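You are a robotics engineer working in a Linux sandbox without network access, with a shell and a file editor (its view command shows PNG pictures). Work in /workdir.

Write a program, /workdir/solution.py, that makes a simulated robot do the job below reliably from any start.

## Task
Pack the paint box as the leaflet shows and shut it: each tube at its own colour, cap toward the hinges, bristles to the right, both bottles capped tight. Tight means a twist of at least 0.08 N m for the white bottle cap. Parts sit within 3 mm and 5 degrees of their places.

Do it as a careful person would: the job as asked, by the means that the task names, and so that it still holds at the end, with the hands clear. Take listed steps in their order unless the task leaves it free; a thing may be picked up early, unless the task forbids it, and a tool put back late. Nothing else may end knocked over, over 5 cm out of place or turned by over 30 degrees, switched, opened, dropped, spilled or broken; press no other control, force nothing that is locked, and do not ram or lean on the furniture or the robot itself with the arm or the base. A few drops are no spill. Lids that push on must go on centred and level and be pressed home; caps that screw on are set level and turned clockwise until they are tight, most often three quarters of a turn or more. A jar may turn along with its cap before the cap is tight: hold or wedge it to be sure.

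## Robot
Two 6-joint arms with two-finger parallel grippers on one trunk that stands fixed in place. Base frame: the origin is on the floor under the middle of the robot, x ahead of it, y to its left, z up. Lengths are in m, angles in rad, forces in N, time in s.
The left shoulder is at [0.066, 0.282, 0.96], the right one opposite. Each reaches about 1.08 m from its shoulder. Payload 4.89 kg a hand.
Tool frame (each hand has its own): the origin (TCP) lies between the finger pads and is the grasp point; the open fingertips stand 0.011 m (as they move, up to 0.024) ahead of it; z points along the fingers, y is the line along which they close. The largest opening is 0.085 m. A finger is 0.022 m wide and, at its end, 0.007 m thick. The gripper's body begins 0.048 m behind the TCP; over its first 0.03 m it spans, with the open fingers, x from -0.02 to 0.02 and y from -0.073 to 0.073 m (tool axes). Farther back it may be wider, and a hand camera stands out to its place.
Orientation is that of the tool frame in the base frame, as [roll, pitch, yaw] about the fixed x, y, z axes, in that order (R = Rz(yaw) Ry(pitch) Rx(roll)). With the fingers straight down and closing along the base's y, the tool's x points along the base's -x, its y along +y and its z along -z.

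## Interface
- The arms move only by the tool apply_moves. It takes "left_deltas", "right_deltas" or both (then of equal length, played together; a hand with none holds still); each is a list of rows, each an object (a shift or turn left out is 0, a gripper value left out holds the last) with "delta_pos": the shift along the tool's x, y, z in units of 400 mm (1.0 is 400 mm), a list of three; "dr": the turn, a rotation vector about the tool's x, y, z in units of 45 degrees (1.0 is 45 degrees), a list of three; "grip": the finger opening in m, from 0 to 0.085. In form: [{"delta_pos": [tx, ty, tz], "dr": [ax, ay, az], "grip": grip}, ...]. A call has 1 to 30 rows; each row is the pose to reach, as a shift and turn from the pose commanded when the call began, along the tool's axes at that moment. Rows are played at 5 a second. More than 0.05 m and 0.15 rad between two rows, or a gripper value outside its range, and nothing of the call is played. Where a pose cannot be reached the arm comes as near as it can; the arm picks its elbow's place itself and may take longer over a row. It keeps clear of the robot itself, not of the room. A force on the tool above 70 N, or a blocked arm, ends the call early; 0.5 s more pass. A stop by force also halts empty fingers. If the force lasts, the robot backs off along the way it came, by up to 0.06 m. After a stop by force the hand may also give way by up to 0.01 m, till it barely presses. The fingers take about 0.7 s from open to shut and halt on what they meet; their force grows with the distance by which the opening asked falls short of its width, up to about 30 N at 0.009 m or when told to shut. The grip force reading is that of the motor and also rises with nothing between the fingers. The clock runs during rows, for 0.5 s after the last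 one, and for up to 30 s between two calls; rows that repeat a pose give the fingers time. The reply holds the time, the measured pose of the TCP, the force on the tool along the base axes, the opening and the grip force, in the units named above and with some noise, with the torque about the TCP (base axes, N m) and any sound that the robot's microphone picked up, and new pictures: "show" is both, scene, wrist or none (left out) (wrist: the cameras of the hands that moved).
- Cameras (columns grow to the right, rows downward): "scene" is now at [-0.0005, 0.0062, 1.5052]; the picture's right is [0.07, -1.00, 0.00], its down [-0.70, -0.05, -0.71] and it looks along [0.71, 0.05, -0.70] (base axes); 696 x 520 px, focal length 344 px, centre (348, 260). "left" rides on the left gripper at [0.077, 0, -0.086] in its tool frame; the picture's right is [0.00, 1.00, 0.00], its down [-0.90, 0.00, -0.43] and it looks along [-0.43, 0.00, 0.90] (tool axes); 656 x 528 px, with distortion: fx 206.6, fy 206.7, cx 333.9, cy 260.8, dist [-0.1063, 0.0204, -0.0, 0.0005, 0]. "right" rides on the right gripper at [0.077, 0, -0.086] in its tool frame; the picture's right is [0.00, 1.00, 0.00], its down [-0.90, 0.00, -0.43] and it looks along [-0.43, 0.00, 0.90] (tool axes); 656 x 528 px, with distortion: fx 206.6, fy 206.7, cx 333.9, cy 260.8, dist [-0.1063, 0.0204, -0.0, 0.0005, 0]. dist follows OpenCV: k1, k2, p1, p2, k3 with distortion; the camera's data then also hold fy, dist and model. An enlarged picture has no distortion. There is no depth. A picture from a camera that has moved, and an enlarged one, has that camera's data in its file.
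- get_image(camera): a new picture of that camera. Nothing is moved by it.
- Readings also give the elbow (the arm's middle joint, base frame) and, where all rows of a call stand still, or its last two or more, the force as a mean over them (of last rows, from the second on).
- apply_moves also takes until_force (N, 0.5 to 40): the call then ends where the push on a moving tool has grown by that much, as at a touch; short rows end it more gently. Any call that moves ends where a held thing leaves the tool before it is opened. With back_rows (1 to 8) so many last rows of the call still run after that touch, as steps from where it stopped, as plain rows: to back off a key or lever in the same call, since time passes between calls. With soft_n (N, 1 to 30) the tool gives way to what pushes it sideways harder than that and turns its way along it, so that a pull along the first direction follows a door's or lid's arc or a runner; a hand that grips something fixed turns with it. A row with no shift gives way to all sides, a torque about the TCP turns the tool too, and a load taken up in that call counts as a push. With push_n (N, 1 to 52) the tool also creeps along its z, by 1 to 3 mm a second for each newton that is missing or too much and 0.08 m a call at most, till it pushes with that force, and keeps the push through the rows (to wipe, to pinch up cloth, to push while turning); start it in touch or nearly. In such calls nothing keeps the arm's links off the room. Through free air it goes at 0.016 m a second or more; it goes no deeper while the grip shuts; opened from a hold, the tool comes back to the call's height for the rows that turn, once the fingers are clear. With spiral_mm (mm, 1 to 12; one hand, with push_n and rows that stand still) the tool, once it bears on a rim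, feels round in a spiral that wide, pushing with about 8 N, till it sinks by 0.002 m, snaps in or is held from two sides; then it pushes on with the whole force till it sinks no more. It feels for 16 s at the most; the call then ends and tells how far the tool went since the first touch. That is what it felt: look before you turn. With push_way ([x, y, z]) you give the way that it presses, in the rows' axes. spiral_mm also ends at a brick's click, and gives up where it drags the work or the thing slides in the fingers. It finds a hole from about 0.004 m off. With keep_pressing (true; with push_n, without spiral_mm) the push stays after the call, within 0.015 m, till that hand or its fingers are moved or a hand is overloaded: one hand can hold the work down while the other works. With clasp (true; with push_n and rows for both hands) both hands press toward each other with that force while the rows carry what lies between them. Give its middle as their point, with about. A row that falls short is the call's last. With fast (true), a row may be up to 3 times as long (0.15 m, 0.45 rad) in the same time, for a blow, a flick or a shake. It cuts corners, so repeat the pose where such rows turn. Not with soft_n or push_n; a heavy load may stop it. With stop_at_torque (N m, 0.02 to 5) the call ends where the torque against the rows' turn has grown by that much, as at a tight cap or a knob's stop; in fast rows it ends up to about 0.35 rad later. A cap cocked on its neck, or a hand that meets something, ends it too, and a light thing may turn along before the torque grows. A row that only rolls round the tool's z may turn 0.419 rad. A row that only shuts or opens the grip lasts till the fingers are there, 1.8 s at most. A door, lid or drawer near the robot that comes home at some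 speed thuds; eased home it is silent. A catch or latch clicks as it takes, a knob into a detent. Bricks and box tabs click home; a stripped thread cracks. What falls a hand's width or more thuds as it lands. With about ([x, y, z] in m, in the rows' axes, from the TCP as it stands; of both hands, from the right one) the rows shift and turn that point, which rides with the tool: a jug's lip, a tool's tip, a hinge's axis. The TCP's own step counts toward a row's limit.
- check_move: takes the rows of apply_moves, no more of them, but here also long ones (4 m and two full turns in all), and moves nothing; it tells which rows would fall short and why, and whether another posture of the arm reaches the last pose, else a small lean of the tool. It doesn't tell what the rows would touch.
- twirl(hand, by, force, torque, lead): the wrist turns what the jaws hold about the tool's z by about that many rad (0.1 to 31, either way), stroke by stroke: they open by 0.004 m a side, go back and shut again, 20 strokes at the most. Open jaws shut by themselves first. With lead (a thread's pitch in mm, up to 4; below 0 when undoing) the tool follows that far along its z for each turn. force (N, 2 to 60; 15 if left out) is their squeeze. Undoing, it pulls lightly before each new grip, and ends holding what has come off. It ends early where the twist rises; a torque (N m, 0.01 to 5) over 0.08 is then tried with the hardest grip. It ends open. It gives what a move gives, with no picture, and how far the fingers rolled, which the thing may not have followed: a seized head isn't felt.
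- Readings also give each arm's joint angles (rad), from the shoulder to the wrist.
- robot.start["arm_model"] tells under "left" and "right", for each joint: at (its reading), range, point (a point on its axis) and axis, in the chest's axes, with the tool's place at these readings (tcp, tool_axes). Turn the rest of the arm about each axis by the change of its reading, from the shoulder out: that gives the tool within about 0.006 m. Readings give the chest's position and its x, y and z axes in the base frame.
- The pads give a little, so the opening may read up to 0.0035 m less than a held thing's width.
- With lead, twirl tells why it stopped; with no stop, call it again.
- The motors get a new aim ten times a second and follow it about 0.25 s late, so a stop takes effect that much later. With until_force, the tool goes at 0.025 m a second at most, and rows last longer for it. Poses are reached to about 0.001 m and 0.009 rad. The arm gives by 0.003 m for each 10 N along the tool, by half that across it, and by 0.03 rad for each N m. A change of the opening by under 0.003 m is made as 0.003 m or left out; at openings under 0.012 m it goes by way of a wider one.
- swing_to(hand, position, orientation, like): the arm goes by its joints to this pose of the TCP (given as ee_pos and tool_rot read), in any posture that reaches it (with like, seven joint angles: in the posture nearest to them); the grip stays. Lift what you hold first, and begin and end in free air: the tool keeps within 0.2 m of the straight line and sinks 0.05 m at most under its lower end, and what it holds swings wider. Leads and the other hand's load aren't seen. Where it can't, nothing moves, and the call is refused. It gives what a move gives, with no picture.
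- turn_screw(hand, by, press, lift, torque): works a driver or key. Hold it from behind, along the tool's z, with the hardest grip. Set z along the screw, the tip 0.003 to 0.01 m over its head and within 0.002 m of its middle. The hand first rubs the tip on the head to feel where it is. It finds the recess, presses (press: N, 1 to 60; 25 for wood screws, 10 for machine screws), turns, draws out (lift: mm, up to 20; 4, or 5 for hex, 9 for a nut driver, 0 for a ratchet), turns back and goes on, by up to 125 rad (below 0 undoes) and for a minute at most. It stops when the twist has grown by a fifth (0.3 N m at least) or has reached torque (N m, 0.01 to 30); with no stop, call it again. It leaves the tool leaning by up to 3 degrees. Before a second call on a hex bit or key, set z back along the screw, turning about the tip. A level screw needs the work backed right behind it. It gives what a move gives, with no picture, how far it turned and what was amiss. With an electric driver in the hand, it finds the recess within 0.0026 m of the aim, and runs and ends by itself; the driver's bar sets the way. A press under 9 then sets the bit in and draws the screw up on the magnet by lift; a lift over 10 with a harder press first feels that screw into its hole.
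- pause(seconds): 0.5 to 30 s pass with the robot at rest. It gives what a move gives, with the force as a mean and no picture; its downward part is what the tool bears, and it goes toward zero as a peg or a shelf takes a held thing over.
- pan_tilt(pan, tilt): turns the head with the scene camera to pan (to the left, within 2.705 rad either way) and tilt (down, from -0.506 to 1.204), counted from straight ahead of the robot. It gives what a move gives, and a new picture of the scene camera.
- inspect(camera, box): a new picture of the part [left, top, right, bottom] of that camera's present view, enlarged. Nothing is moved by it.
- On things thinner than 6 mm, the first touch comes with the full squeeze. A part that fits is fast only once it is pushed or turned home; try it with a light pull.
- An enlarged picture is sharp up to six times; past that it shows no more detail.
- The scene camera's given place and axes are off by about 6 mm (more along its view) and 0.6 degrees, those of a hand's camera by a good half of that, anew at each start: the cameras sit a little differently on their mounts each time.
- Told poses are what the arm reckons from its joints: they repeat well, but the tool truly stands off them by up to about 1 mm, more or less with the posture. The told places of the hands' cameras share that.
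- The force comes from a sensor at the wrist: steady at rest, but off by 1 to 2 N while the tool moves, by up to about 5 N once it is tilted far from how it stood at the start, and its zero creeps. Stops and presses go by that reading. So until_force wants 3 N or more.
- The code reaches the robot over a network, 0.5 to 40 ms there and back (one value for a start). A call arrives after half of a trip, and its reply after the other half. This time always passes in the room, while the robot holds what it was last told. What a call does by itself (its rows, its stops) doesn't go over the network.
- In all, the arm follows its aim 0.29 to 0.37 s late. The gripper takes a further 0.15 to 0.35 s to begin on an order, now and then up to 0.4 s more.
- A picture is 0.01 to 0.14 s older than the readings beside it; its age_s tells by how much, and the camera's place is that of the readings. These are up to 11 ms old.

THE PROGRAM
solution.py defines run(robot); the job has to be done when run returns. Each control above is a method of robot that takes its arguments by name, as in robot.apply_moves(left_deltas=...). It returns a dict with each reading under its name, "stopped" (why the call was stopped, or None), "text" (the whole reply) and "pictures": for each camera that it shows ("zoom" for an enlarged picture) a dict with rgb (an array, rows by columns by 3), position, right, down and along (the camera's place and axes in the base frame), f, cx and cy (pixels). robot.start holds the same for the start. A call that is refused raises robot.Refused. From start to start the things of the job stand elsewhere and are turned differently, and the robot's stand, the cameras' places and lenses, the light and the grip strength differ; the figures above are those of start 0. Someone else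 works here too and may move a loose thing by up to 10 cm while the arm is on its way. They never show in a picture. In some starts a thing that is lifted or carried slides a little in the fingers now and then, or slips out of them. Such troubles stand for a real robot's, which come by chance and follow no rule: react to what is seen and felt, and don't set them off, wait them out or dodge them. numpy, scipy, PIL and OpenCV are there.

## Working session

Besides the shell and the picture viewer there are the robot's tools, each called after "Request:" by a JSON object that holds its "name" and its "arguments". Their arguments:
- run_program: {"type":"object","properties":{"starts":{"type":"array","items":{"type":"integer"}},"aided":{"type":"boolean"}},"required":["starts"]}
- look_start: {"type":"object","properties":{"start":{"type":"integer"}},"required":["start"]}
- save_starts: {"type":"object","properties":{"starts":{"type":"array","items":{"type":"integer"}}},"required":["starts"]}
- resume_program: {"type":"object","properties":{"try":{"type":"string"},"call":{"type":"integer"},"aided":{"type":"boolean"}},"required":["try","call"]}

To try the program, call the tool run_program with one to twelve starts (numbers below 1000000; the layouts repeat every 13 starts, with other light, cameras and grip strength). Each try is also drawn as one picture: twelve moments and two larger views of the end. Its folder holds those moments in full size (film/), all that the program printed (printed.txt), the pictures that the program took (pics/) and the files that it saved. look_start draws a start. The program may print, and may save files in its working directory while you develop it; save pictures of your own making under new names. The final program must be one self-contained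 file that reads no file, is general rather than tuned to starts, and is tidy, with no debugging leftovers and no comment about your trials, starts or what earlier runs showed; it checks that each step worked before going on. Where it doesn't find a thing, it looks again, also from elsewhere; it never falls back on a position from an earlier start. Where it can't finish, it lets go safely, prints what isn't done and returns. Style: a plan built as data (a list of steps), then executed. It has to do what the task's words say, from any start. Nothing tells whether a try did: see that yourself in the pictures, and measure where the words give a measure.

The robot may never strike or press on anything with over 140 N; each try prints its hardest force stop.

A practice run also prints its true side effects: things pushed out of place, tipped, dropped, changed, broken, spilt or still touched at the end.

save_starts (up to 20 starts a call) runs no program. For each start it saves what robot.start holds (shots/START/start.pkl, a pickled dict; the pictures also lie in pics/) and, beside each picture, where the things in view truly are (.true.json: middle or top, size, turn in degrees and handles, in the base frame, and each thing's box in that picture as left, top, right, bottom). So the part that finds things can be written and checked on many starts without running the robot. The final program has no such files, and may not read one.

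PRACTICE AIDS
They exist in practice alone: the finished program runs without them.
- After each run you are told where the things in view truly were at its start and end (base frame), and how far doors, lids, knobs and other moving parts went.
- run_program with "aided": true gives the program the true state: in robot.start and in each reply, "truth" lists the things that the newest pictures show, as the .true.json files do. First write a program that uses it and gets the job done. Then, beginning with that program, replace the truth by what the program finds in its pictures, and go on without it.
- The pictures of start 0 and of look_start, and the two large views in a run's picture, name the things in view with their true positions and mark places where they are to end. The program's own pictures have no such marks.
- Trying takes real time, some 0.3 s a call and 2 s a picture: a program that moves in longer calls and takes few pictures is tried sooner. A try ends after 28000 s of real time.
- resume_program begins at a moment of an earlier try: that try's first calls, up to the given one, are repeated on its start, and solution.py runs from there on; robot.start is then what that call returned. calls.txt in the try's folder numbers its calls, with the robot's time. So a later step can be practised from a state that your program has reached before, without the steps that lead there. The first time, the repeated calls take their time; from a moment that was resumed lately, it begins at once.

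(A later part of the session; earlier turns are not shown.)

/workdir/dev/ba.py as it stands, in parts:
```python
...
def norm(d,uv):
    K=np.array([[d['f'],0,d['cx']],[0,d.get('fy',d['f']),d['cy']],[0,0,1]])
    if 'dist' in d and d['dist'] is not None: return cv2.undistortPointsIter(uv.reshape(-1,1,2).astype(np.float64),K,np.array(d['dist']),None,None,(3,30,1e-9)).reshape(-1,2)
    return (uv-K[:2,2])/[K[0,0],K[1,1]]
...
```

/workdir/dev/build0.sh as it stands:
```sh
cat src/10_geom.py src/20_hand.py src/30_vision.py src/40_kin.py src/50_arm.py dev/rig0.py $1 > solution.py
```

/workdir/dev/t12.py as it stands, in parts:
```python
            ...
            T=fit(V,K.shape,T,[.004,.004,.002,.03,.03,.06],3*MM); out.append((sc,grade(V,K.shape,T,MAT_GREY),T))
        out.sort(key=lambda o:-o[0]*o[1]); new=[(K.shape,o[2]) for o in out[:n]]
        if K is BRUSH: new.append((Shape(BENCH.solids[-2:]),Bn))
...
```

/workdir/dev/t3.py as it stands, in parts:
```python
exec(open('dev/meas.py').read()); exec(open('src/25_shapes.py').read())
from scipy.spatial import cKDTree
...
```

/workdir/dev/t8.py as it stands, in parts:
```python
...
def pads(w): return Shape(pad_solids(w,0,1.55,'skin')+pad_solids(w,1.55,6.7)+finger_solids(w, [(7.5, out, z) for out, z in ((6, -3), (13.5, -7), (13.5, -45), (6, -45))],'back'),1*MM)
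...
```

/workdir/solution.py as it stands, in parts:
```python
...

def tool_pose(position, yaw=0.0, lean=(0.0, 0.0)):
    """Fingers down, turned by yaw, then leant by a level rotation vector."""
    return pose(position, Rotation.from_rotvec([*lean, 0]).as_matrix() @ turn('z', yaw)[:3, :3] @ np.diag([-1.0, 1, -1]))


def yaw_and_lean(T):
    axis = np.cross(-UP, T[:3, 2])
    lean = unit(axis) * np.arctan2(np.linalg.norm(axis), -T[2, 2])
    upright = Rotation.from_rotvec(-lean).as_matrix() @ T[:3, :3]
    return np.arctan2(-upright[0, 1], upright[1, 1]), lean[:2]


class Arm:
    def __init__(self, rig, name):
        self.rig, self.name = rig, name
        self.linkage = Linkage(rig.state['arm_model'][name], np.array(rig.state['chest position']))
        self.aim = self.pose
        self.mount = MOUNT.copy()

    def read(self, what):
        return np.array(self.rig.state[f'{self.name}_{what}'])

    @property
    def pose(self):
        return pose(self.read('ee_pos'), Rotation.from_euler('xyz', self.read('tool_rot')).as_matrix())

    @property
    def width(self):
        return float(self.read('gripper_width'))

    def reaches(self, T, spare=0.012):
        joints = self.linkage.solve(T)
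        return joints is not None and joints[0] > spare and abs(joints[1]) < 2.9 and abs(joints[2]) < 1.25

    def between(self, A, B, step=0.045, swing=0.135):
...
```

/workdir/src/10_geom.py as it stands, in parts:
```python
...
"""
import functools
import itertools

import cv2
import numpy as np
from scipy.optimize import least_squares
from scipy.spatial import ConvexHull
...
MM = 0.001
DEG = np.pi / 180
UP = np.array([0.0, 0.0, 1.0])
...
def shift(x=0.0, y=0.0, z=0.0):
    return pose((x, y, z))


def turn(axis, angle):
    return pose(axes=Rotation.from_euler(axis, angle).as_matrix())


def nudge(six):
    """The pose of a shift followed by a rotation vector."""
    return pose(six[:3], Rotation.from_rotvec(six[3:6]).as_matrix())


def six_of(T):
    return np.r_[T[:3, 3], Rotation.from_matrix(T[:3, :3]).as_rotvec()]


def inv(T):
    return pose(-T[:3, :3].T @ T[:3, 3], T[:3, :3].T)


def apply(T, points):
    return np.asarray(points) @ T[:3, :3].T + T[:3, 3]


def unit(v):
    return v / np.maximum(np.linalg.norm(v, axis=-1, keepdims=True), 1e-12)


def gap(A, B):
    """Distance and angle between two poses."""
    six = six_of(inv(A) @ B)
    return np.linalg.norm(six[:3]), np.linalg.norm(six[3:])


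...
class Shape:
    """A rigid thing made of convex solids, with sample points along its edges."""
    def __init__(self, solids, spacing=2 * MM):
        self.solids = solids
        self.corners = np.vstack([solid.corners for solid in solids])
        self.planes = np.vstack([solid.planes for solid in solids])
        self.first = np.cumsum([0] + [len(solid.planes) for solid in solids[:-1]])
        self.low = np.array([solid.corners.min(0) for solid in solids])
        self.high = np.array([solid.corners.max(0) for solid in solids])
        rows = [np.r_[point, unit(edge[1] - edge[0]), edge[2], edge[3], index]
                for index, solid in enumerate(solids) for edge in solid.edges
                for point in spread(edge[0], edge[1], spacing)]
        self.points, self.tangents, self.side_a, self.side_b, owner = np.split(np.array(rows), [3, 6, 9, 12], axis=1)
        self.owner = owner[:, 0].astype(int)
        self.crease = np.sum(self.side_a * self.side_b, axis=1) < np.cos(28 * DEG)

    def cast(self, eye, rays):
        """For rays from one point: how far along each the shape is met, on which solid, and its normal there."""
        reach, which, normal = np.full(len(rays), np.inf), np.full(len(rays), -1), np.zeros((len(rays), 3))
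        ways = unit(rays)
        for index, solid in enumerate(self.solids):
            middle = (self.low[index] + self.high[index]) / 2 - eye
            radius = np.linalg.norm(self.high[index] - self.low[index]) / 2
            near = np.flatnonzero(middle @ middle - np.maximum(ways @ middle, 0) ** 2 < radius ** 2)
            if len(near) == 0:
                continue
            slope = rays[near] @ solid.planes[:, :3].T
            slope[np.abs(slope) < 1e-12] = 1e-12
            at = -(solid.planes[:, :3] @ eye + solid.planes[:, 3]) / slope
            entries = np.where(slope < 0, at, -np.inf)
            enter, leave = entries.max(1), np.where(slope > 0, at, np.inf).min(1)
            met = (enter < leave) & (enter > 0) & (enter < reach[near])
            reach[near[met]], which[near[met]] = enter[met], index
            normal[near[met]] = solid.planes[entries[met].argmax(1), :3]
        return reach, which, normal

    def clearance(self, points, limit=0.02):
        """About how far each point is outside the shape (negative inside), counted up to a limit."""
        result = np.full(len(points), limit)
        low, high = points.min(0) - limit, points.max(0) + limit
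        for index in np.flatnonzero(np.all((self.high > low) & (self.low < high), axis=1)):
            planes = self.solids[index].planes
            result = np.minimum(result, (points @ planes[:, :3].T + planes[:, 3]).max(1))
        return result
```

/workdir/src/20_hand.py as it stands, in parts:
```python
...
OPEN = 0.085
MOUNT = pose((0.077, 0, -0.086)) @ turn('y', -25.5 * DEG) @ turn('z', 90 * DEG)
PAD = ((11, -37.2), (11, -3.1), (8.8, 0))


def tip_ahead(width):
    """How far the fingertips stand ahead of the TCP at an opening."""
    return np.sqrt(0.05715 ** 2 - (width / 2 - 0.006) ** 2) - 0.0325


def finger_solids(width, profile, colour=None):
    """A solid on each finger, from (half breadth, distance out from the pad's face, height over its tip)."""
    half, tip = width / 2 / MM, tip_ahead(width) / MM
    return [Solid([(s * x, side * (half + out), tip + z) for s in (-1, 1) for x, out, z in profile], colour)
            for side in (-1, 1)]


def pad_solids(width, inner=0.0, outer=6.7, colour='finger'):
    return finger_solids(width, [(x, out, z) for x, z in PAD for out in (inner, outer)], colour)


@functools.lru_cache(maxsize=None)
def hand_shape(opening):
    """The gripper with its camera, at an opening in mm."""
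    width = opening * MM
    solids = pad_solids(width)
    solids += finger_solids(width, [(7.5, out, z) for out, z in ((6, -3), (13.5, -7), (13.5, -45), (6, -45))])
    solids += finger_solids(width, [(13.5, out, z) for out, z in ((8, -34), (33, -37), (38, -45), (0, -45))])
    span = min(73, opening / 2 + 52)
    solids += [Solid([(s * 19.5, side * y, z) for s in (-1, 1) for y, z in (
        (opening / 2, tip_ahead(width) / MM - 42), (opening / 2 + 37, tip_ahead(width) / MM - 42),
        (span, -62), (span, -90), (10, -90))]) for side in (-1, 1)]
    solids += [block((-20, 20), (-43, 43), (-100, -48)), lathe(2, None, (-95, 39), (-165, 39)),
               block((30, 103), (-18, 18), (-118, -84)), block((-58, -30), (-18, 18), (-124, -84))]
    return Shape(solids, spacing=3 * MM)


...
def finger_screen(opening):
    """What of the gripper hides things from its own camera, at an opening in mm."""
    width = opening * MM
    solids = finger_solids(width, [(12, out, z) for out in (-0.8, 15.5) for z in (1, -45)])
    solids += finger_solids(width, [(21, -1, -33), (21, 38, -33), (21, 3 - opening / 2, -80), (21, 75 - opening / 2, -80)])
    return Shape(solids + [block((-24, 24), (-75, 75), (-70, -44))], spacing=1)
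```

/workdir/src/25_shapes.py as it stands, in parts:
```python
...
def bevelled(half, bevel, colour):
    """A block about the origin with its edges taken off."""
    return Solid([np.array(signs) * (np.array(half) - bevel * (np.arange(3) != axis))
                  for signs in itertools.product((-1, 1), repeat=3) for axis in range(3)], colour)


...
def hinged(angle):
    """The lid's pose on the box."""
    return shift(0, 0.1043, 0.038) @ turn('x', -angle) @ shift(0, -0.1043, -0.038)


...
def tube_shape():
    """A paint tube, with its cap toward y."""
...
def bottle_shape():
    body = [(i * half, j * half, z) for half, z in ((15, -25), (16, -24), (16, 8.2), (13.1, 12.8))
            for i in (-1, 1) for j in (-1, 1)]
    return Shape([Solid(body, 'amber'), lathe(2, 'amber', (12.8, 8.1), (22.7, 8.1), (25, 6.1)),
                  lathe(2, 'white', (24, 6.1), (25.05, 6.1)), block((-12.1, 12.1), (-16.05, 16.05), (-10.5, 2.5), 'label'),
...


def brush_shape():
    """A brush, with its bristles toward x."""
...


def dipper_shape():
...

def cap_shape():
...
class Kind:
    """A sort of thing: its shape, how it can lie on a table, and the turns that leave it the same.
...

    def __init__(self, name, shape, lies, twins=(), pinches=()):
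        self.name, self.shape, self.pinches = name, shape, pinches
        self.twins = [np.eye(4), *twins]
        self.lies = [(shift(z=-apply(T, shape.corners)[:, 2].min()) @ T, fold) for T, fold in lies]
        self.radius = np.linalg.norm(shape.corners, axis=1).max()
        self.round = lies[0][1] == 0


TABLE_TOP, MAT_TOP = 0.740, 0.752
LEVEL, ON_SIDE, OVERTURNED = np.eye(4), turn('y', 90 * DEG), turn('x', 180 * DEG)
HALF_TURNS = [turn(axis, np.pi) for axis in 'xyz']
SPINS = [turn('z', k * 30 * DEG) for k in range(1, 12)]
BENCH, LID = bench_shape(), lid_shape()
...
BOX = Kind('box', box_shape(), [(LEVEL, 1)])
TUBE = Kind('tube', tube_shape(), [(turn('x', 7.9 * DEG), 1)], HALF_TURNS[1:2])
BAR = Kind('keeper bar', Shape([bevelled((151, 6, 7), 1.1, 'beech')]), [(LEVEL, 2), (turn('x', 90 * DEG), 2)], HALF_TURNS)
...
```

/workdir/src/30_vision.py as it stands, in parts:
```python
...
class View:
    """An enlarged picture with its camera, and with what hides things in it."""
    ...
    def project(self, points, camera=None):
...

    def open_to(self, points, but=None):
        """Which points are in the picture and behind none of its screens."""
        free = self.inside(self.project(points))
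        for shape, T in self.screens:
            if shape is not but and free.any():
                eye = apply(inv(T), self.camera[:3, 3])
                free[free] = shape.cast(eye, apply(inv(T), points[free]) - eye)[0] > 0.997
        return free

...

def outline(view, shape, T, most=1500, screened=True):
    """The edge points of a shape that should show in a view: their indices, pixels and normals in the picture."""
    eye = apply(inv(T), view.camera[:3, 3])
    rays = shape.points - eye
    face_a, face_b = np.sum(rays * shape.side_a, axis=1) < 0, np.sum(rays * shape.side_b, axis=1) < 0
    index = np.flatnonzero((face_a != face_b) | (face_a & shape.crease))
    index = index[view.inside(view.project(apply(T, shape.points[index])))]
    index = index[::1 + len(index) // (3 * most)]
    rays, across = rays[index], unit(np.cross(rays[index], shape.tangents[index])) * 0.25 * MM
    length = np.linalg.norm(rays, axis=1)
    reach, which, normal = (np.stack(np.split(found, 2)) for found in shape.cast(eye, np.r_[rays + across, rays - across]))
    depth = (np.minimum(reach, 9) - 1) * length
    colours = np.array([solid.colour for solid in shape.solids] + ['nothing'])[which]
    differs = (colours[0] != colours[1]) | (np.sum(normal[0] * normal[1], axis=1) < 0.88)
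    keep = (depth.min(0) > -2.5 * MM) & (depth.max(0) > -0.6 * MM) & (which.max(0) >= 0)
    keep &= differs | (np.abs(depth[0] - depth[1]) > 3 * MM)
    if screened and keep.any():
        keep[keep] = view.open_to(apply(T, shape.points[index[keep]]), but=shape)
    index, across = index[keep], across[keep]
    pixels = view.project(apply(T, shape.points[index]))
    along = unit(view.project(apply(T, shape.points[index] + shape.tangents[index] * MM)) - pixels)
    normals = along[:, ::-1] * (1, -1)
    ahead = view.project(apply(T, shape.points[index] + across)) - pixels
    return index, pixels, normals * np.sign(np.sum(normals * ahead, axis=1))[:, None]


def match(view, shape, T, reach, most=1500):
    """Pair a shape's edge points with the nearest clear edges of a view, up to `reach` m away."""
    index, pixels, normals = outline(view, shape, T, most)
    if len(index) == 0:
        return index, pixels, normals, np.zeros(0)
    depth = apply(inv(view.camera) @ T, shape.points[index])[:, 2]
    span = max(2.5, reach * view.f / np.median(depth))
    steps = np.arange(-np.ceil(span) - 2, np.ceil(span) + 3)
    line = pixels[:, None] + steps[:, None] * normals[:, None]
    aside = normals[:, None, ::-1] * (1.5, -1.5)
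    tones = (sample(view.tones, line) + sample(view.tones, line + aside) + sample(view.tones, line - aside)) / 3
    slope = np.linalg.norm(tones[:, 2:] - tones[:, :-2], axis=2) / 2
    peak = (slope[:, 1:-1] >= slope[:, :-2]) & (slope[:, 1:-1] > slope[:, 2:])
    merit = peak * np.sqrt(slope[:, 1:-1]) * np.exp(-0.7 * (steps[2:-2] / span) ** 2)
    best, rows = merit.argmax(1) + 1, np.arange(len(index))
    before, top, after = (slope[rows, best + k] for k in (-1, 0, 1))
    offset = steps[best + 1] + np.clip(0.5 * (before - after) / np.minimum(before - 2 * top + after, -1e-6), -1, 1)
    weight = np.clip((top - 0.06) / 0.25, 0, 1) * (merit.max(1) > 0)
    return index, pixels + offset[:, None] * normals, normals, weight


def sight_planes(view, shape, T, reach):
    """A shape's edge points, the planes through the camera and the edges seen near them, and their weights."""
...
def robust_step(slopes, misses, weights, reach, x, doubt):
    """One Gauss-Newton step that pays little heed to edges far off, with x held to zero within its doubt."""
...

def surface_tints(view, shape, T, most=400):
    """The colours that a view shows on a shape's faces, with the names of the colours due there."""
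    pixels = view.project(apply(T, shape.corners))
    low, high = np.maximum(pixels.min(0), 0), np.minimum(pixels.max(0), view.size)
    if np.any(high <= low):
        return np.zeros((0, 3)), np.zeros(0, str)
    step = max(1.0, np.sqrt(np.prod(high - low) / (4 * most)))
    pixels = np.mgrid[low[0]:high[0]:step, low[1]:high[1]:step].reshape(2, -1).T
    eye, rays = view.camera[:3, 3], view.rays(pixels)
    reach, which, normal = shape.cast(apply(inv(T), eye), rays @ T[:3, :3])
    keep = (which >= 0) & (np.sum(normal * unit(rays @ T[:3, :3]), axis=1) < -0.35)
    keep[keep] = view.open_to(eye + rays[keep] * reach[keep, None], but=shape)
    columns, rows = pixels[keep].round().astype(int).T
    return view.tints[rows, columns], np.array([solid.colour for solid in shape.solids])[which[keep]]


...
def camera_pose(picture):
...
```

```bash
cd /workdir; sed -e 's/^        out.sort/        if K in (DIVIDER,BAR) or K is CAP and s==12: ims.append(draw(V[3 if K is not BAR else 1],[(K.shape,o[2]) for o in out])); print([(inv(Bn)@o[2])[:3,3].round(3)*1000 for o in out])\n        out.sort/; s/^mounts=/ims=[];mounts=/' dev/t12.py > tmp/t.py; echo "mont([ims[0],ims[2],ims[4],ims[3]],2,1)" >> tmp/t.py; python tmp/t.py 4 7 12 | sed 's/array//g'
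```

```text
4   tube 38/71(4) 21/42 22/36;   bottle 22/44(1) 17/22 16/13;   brush 43/56(41) 31/42 30/36(23);   cap 69/59 35/65 45/49;[([ 578., -211.,   16.]), ([ 578., -167.,   16.]), ([ 618., -145.,   15.]), ([ 619., -165.,   16.]), ([617., -87.,  15.])]
   divider 53/37 48/41 46/37;[([  26., -153.,    8.]), ([ -11., -149.,    4.]), ([  48., -155.,    6.]), ([  65., -158.,    8.]), ([ 105., -164.,   -2.])]
   per bar 66/55(7) 58/46(30) 57/45(47);   dipper 62/40(3) 26/45 28/36; t 15.7
7   tube 36/68(2) 16/29 16/25;   bottle 30/57(1) 21/14 15/14;   brush 45/64(1) 33/42(26) 30/45;   cap 71/70 45/53 44/27;[([ 578., -229.,   15.]), ([ 583., -186.,    3.]), ([ 283., -239.,    3.]), ([ -83., -173.,    2.]), ([-111., -191.,    1.])]
   divider 56/36 48/42 44/45;[([-118., -185.,   -6.]), ([ -96., -183.,   -6.]), ([-173., -188.,   -6.]), ([ -66., -182.,   -4.]), ([-144., -166.,   -4.])]
   per bar 62/58(2) 59/45(24) 54/44;   dipper 54/66(2) 29/34 24/38; t 12.9
12   tube 31/54(2) 23/29 21/27;   bottle 27/47(1) 20/18 17/18(27);   brush 42/63(2) 36/45(23) 37/41;[([-185.,  202.,   13.]), ([246.,  47.,   8.]), ([288.,  54.,   9.]), ([-177.,  221.,    0.]), ([ 447., -254.,   13.]), ([359., -60.,  -0.])]
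   cap 48/67 54/60 46/62;[([ 560., -232.,   15.]), ([396.,  84.,  17.]), ([ -89., -141.,    4.]), ([ 568., -193.,    3.]), ([ 189., -161.,   17.])]
   divider 54/73(2) 46/49 57/37;[([  18., -176.,    8.]), ([ -17., -166.,    8.]), ([   4., -173.,    7.]), ([  56., -189.,    8.]), ([611., -45.,  -6.])]
   per bar 57/55(5) 52/41(35) 49/33(13);   dipper 68/37(2) 32/49 28/42; t 13.3
```

View /workdir/tmp/a.png

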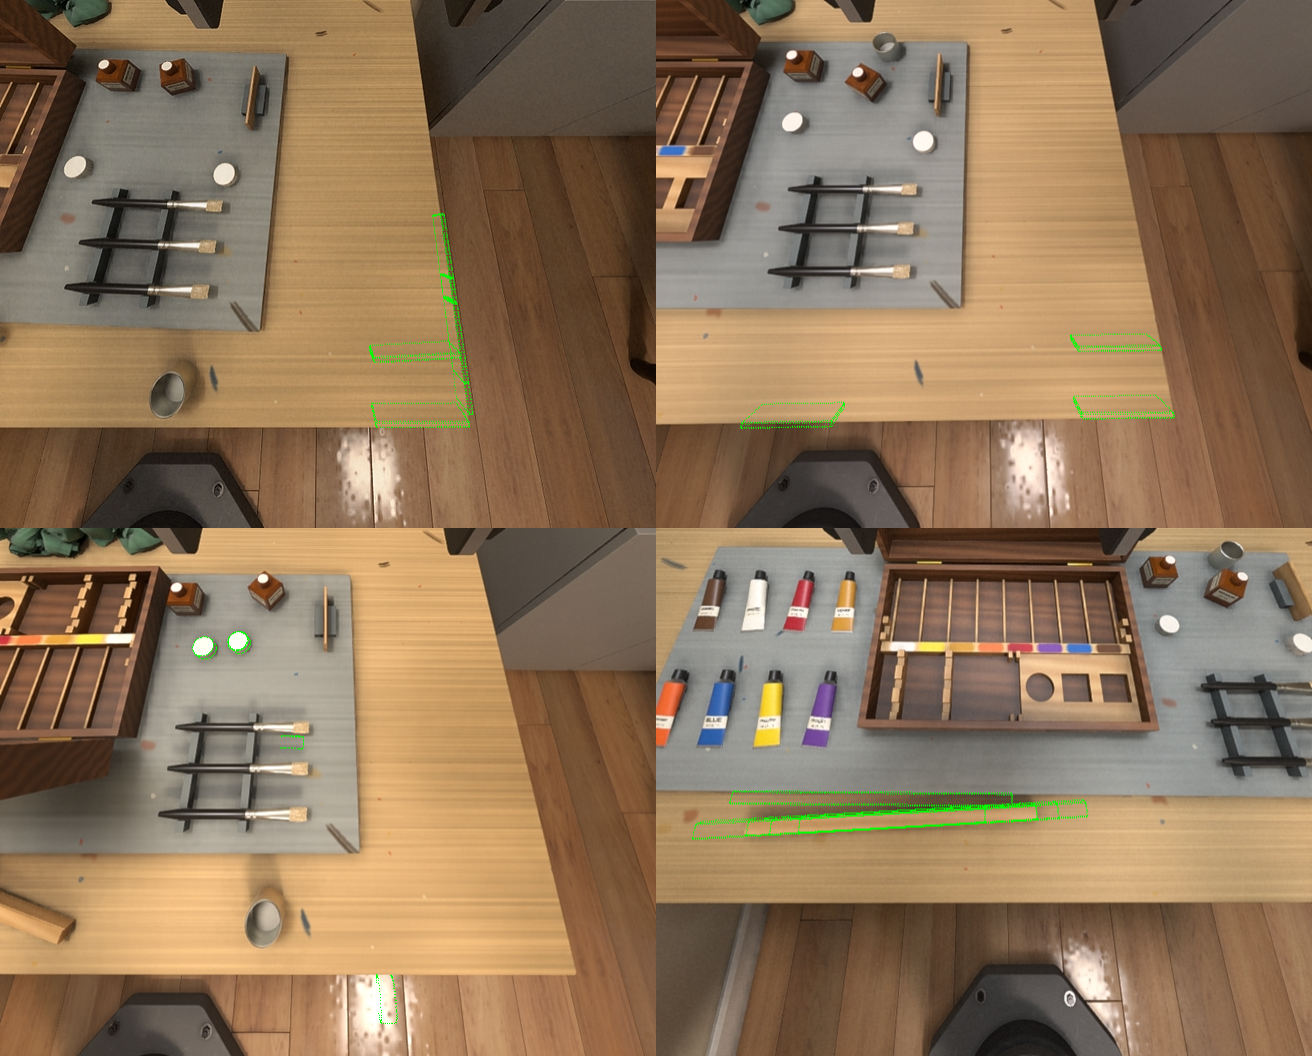

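```bash
cd /workdir; python - <<'EOF'
s=open('src/10_geom.py').read()
s=s.replace('''import functools
import itertools
''','''import copy
import functools
import heapq
import itertools
''').replace("from scipy.optimize import least_squares","from scipy.optimize import linear_sum_assignment")
a=s.index('    def clearance(self')
s=s[:a]+'''    def clearance(self, points, limit):
        """About how far the nearest of the points is outside the shape (negative inside), up to a limit."""
        points = points[np.all((points > self.low.min(0) - limit) & (points < self.high.max(0) + limit), axis=1)]
        if len(points) == 0:
            return limit
        near = np.all((self.high > points.min(0) - limit) & (self.low < points.max(0) + limit), axis=1)
        planes = [self.solids[index].planes for index in np.flatnonzero(near)]
        return min([limit] + [(points @ p[:, :3].T + p[:, 3]).max(1).min() for p in planes])


def room(shape, T, things, limit=0.02):
    """About how much room is left between a shape and other things, up to a limit."""
    for other, U in things:
        between = inv(U) @ T
        corners = apply(between, shape.corners)
        if np.all(corners.max(0) > other.low.min(0) - limit) and np.all(corners.min(0) < other.high.max(0) + limit):
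            limit = other.clearance(apply(between, shape.points), max(limit, 1e-4)) if limit > 0 else limit
            limit = shape.clearance(apply(inv(between), other.points), limit) if limit > 0 else limit
    return limit
'''
s=s.replace("max(limit, 1e-4))","limit)")
s=s.replace('''        self.planes = np.vstack([solid.planes for solid in solids])
        self.first = np.cumsum([0] + [len(solid.planes) for solid in solids[:-1]])
''','')
s=s.replace('''        ways = unit(rays)
        for index, solid in enumerate(self.solids):
            middle = (self.low[index] + self.high[index]) / 2 - eye
            radius = np.linalg.norm(self.high[index] - self.low[index]) / 2
            near = np.flatnonzero(middle @ middle - np.maximum(ways @ middle, 0) ** 2 < radius ** 2)
            if len(near) == 0:
                continue
''','''        middles = (self.low + self.high) / 2 - eye
        spare = np.sum(middles ** 2 - (self.high - self.low) ** 2 / 4, axis=1)
        passing = np.maximum(middles @ unit(rays).T, 0) ** 2 > spare[:, None]
        for index in np.flatnonzero(passing.any(1)):
            solid, near = self.solids[index], np.flatnonzero(passing[index])
''')
open('src/10_geom.py','w').write(s)

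s=open('src/30_vision.py').read()
s=s.replace('''    def open_to(self, points, but=None):''','''    def among(self, things):
        """The same view, with these shapes as further screens."""
        view = copy.copy(self)
        view.screens = self.screens + list(things)
        return view

    def open_to(self, points):''').replace("if shape is not but and free.any():","if free.any():").replace(", but=shape)",")")
s=s.replace("def outline(view, shape, T, most=1500, screened=True):","def outline(view, shape, T, most=1200):").replace("if screened and keep.any():","if keep.any():")
s=s.replace("def match(view, shape, T, reach, most=1500):","def match(view, shape, T, reach):").replace("outline(view, shape, T, most)","outline(view, shape, T)")
s=s.replace("index, across = index[keep], across[keep]","index = index[keep]")
s=s.replace('''    normals = along[:, ::-1] * (1, -1)
    ahead = view.project(apply(T, shape.points[index] + across)) - pixels
    return index, pixels, normals * np.sign(np.sum(normals * ahead, axis=1))[:, None]
''','''    return index, pixels, along[:, ::-1] * (1, -1)
''')
s=s.replace('''    rays, across = rays[index]''','''    if len(index) == 0:
        return index, np.zeros((0, 2)), np.zeros((0, 2))
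    rays, across = rays[index]''')
s=s.replace('''def surface_tints(''','''def calibrate(views, pads, box):
    """Where a camera sits on its hand, from its views of the box and one of the finger pads."""
    sights = [(view, BOX.shape, 0.1) for view in views] + [(pads, pad_shape(pads.opening), 1.0)]
    doubt = np.r_[0.02, 0.02, 0.001, 0.001, 0.001, 0.1, 0.004, 0.004, 0.007, 0.007, 0.007, 0.007]

    def placed(view, x):
        return view.tool if view is pads else box @ nudge(x[:6])

    def misses(x):
        return np.concatenate([np.sum(apply(inv(view.tool @ MOUNT @ nudge(x[6:])) @ placed(view, x), points) * planes, axis=1)
                               for view, points, planes, _ in pairs])

    x = np.zeros(12)
    for reach in np.array([10, 7, 5, 3.5, 2.5, 2, 2, 1.5, 1, 0.7, 0.6]) * MM:
        pairs = []
        for view, shape, worth in sights if reach < 2.2 * MM else sights[:-1]:
            view.camera = view.tool @ MOUNT @ nudge(x[6:])
            points, planes, weights = sight_planes(view, shape, placed(view, x), reach)
            pairs.append((view, points, planes, weights * worth))
        for _ in range(3):
            now = misses(x)
            slopes = np.stack([(misses(x + 1e-6 * way) - now) / 1e-6 for way in np.eye(12)], axis=1)
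            x = robust_step(slopes, now, np.concatenate([pair[3] for pair in pairs]), reach, x, doubt)
    return MOUNT @ nudge(x[6:])


def surface_tints(''')
open('src/30_vision.py','w').write(s)

s=open('src/20_hand.py').read()
a=s.index('def pad_solids'); b=s.index('@functools.lru_cache(maxsize=None)\ndef hand_shape')
s=s[:a]+'''@functools.lru_cache(maxsize=None)
def pad_shape(opening):
    """The finger ends as their camera sees them, at an opening in mm."""
    layers = [([(x, out, z) for x, z in PAD for out in outs], colour)
              for outs, colour in (((0.15, 1.7), 'skin'), ((1.7, 6.85), 'pad'))] + [(BACKING, 'backing')]
    return Shape([solid for layer in layers for solid in finger_solids(opening * MM, *layer)], spacing=1 * MM)


'''+s[b:]
s=s.replace("PAD = ((11, -37.2), (11, -3.1), (8.8, 0))","PAD = ((11, -37.2), (11, -3.1), (8.8, 0))\nBACKING = [(7.5, out, z) for out, z in ((6, -3), (13.5, -7), (13.5, -45), (6, -45))]")
s=s.replace('''    solids = pad_solids(width)
    solids += finger_solids(width, [(7.5, out, z) for out, z in ((6, -3), (13.5, -7), (13.5, -45), (6, -45))])
''','''    solids = finger_solids(width, [(x, out, z) for x, z in PAD for out in (0, 6.7)]) + finger_solids(width, BACKING)
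''')
s+='''

def tool_pose(position, yaw=0.0, lean=(0.0, 0.0)):
    """Fingers down, turned by yaw, then leant by a level rotation vector."""
    return pose(position, Rotation.from_rotvec([*lean, 0]).as_matrix() @ turn('z', yaw)[:3, :3] @ np.diag([-1.0, 1, -1]))


def yaw_and_lean(T):
    axis = np.cross(-UP, T[:3, 2])
    lean = unit(axis) * np.arctan2(np.linalg.norm(axis), -T[2, 2])
    upright = Rotation.from_rotvec(-lean).as_matrix() @ T[:3, :3]
    return np.arctan2(-upright[0, 1], upright[1, 1]), lean[:2]


class Grip:
    """A way to hold a thing: the tool's pose in the thing's frame, and the thing's width there."""

    def __init__(self, T, width, cost):
        self.pose, self.width, self.cost = T, width, cost


def pinch(centre, width, depth, frame=np.eye(4), leans=range(-60, 61, 10), rolls=(0,), cost=0.0):
    """Grips on a point of a thing (in mm), with the pads reaching a depth beyond that point.

    The fingers come down the frame's z and close along its y; they lean about y and roll about x, in degrees.
    """
    grips = []
    for lean, roll in itertools.product(leans, rolls):
        sin, cos, aside = abs(np.sin(lean * DEG)), np.cos(lean * DEG), np.clip(-lean / 5, -5, 5)
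        bite = max(2.5, (depth + sin * abs(aside) - max(sin * x + cos * z for x, z in PAD)) / cos)
        T = pose(np.array(centre) * MM) @ frame @ tool_pose((0, 0, 0)) @ turn('x', roll * DEG) @ turn('y', lean * DEG)
        grips.append(Grip(T @ shift(-aside * MM, 0, bite * MM - tip_ahead(width * MM)), width * MM, cost + abs(roll) / 40))
    return grips
'''
open('src/20_hand.py','w').write(s)

s=open('src/25_shapes.py').read()
s=s.replace("twins=(), pinches=())","twins=(), grips=())").replace("self.name, self.shape, self.pinches = name, shape, pinches","self.name, self.shape, self.grips = name, shape, grips")
a=s.index("TUBE = Kind(")
s=s[:a]+'''RESTING_TUBE = turn('x', 7.9 * DEG)
TUBE = Kind('tube', tube_shape(), [(RESTING_TUBE, 1)], HALF_TURNS[1:2], [
    grip for way in (90, -90) for grip in pinch(
        (0, 25, 0), 21.5, 4.5, inv(RESTING_TUBE) @ turn('z', way * DEG), range(-50, 51, 5), (0, -10, 10, -20, 20))])
BAR = Kind('keeper bar', Shape([bevelled((151, 6, 7), 1.1, 'beech')]), [(LEVEL, 2), (ROLLED, 2)], HALF_TURNS, [
    grip for x, cost in ((-32, 0), (0, 1), (32, 1), (-110, 2)) for grip in
    pinch((x, 0, 0), 12, 4.5, LEVEL, range(-40, 41, 10), cost=cost) + pinch((x, 0, 0), 14, 3.5, ROLLED, range(-40, 41, 10), cost=cost)])
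DIVIDER = Kind('divider', Shape([bevelled((2, 39.5, 15), 0.8, 'beech')]), [(LEVEL, 2), (ON_SIDE, 2)], HALF_TURNS, [
    *pinch((0, 0, 6), 4, 6, ACROSS), *pinch((0, 24, 6), 4, 6, ACROSS, cost=1), *pinch((0, -24, 6), 4, 6, ACROSS, cost=1),
    *[grip for y in (-22, 22) for grip in pinch((0, y, 0), 30, 1.5, ON_SIDE @ ACROSS, (-10, 0, 10), cost=1)]])
DIPPER = Kind('dipper', dipper_shape(), [(LEVEL, 0), (OVERTURNED, 0), (ON_SIDE, 1)], SPINS, [
    *pinch((0, 0, 7), 32, 7), *pinch((0, 0, -7), 32, 7, OVERTURNED), *from_the_side(32, 30, 7)])
BOTTLE = Kind('bottle', bottle_shape(), [(LEVEL, 4), (ON_SIDE, 1)], SPINS[2::3], [
    *pinch((0, 0, 0), 32, 8), *from_the_side(32, 50, 7, at=-6),
    *[grip for way in (0, 45) for grip in pinch((0, 0, 19), 16.2, 4.5, turn('z', way * DEG), range(-40, 41, 10), cost=1.5)]])
CAP = Kind('cap', cap_shape(), [(LEVEL, 0), (OVERTURNED, 0), (ON_SIDE, 1)], SPINS, [
    *pinch((0, 0, 1), 25, 5), *pinch((0, 0, -1), 25, 5, OVERTURNED), *from_the_side(25, 12.5, 5)])
BRUSH = Kind('brush', brush_shape(), [(LEVEL, 1)], HALF_TURNS[:1], [
    grip for way in (0, 180) for depth, cost in ((6, 0), (3, 0.7)) for grip in
    pinch((-16, 0, 0), 8.6, depth, turn('z', way * DEG), range(-50, 51, 10), (0, -12, 12, -24, 24), cost)])
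'''
s=s.replace('''TABLE_TOP, MAT_TOP =''','''def from_the_side(width, length, depth, at=0):
    """Grips on a lying jar: across it, or by its two ends."""
    leans = range(-40, 41, 10)
    return [grip for way in (LEVEL, turn('z', np.pi)) for grip in
            pinch((0, 0, at), width, depth, ON_SIDE @ way, leans, cost=0.3)
            + pinch((0, 0, 0), length, depth, ON_SIDE @ ACROSS @ way, leans, cost=1)]


TABLE_TOP, MAT_TOP =''')
s=s.replace("HALF_TURNS = [","ROLLED, ACROSS = turn('x', 90 * DEG), turn('z', 90 * DEG)\nHALF_TURNS = [")
open('src/25_shapes.py','w').write(s)
EOF
cat > src/40_kin.py <<'EOF'


# ---------------------------------------------------------------------------------- the arms' reach

class Linkage:
    """An arm's joints for poses of its tool, with the elbow up and the wrist turned outward."""

    def __init__(self, model, chest):
        points, axes = np.array(model['point']), np.array(model['axis'])
        self.base, across = points[0] + chest, axes[1]

        def planar(v):
            return np.linalg.norm(v - across * (v @ across))

        self.upper, self.fore = planar(points[3] - points[1]), planar(points[4] - points[3])
        wrist = points[6] + axes[6] * ((points[5] - points[6]) @ axes[6])
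        self.offset = (wrist - points[0]) @ across
        self.knuckle = planar(wrist - points[4])
        self.tool = np.linalg.norm(wrist - model['tcp'])

    def solve(self, T):
        """For one pose or many: the reach to spare (negative where a joint forbids it), the wrist's roll,
        and the line of the links from the elbow to the gripper."""
        x, y, z, tcp = (T[..., :3, column] for column in range(4))
        wrist = tcp - self.tool * z
        flat = np.linalg.norm(wrist[..., :2] - self.base[:2], axis=-1)
        pan = np.arctan2(wrist[..., 1] - self.base[1], wrist[..., 0] - self.base[0])
        pan = pan - np.arcsin(self.offset / np.maximum(flat, 0.2))
        across = np.stack([-np.sin(pan), np.cos(pan), 0 * pan], axis=-1)
        outward = unit(np.cross(z, across))
        joint = wrist - self.offset * across - self.knuckle * outward
        length = np.linalg.norm(joint - self.base, axis=-1, keepdims=True)
        way = (joint - self.base) / length
        along = np.clip((self.upper ** 2 - self.fore ** 2 + length ** 2) / (2 * length), 0, self.upper)
        elbow = self.base + way * along + np.cross(way, across) * np.sqrt(self.upper ** 2 - along ** 2)
        roll = np.arctan2(np.sum(outward * y, axis=-1), -np.sum(outward * x, axis=-1))
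        allowed = (flat > 0.3) & (np.abs(roll) < 2.88) & (np.abs(np.sum(z * across, axis=-1)) < 0.93)
        links = np.stack([elbow, joint, joint + self.offset * across, wrist, tcp - 0.2 * z], axis=-2)
        return np.where(allowed, self.upper + self.fore - length[..., 0], -1.0), roll, links
EOF
cat > src/50_arm.py <<'EOF'


# ---------------------------------------------------------------------------------- moving an arm

class Trouble(Exception):
    """A step did not go as it should."""


class Rig:
    """The robot with its newest readings."""

    def __init__(self, robot):
        self.robot, self.state, self.lenses = robot, dict(robot.start), robot.start['pictures']
        self.arms = self.left, self.right = Arm(self, 'left'), Arm(self, 'right')

    def call(self, control, **arguments):
        reply = getattr(self.robot, control)(**arguments)
        self.state.update(reply)
        return reply


class Arm:
    def __init__(self, rig, name):
        self.rig, self.name = rig, name
        self.linkage = Linkage(rig.state['arm_model'][name], np.array(rig.state['chest position']))
        self.aim, self.mount = self.pose, MOUNT
        self.held = self.in_hand = None

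    def read(self, what):
        return np.array(self.rig.state[f'{self.name}_{what}'])

    @property
    def pose(self):
        return pose(self.read('ee_pos'), Rotation.from_euler('xyz', self.read('tool_rot')).as_matrix())

    @property
    def width(self):
        return float(self.read('gripper_width'))

    def spare(self, T):
        return self.linkage.solve(T)[0]

    def between(self, A, B, step=0.045, swing=0.135):
        """Poses from A to B, round the way that the wrist's range allows."""
        (yaw_a, lean_a), (yaw_b, lean_b) = yaw_and_lean(A), yaw_and_lean(B)
        change = (yaw_b - yaw_a + np.pi) % (2 * np.pi) - np.pi
        rolls = self.linkage.solve(np.array([A, B]))[1]
        change += 2 * np.pi * np.round((rolls[0] - rolls[1] - change) / (2 * np.pi))
        angle = np.hypot(change, np.linalg.norm(lean_b - lean_a)) * (1 + 0.3 * np.linalg.norm([lean_a, lean_b], axis=1).max())
        count = int(np.ceil(max(gap(A, B)[0] / step, angle / swing, 1)))
        return [tool_pose(A[:3, 3] + (B[:3, 3] - A[:3, 3]) * part, yaw_a + change * part, lean_a + (lean_b - lean_a) * part)
                for part in np.arange(1, count + 1) / count]

    def path(self, *poses, **limits):
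        return [T for A, B in zip((self.aim,) + poses, poses) for T in self.between(A, B, **limits)]

    def rows(self, poses, grip=None):
        rows = []
        for T in poses:
            six = six_of(inv(self.aim) @ T)
            rows.append({'delta_pos': (six[:3] / 0.4).tolist(), 'dr': (six[3:] / (45 * DEG)).tolist()})
            if grip is not None:
                rows[-1]['grip'] = float(np.clip(grip, 0, OPEN))
        return rows

    def play(self, poses, grip=None, **options):
        """Run through poses; returns why the arm stopped early, or None."""
        poses = list(poses)
        while poses:
            count = next((i for i, T in enumerate(poses[:30]) if gap(self.aim, T)[1] > 2.9), 30)
            part, poses = poses[:count], poses[count:]
            reply = self.rig.call('apply_moves', **{self.name + '_deltas': self.rows(part, grip)}, **options)
            if reply['stopped'] or gap(part[-1], self.pose)[0] > 0.012:
                self.aim = self.pose
                return reply['stopped'] or 'fell short'
            self.aim = part[-1]
        return None

    def move(self, *poses, grip=None, **options):
        """Go through poses in free air and come to rest."""
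        stopped = self.play(self.path(*poses) + [poses[-1]], grip, **options)
        if stopped:
            raise Trouble(f'the {self.name} arm was stopped: {stopped}')

    def feel(self, T, force=4.0):
        """Go slowly to a pose; tells whether something was touched on the way."""
        return self.play(self.path(T, step=0.005), until_force=force) is not None

    def jaws(self, opening):
        self.play([self.aim] * 2, opening)

    def look(self, points, margin=0.01):
        """An enlarged picture that holds these points."""
        local = apply(inv(self.pose @ self.mount), points)
        depth = np.maximum(local[:, 2:], 0.03)
        lens = self.rig.lenses[self.name]
        centre, size = np.array([lens['cx'], lens['cy']]), np.array(lens['rgb'].shape[1::-1])
        low, high = (np.clip(extreme((local[:, :2] + side * margin) / depth, axis=0) * lens['f'] + centre, 0, size)
                     for extreme, side in ((np.min, -1), (np.max, 1)))
        half = np.clip(np.max((high - low) / size), 1 / 6, 1) * size / 2
        middle = np.clip((low + high) / 2, half, size - half)
        box = np.round(np.r_[middle - half, middle + half]).astype(int).tolist()
        picture = self.rig.robot.inspect(camera=self.name, box=box)['pictures']['zoom']
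        tool = camera_pose(picture) @ inv(MOUNT)
        view = View(picture, tool @ self.mount, [(finger_screen(round(self.width / MM)), tool)])
        view.tool, view.opening = tool, round(self.width / MM, 1)
        return view
EOF
python - <<'EOF'
exec(open('/workdir/dev/lib.py').read())
for K in (TUBE,BAR,DIVIDER,DIPPER,BOTTLE,CAP,BRUSH): print(K.name,len(K.grips),len(K.twins),len(K.shape.points))
print(len(hand_shape(20).points),len(BOX.shape.points),len(BENCH.points),len(LID.points))
t=time.time()
for i in range(20): r=room(hand_shape(25),tool_pose([0.02,0.06,0.04],90*DEG),[(BOX.shape,np.eye(4)),(LID,hinged(95*DEG)),(BENCH,np.eye(4))])
print(r,(time.time()-t)/20)
EOF
```

```text
tube 210 2 2828
keeper bar 72 4 1312
divider 45 4 456
dipper 62 12 2472
bottle 67 4 1148
cap 62 12 360
brush 220 2 3470
2226 10320 6476 3592
0.0027208444937757113 0.003770887851715088
```

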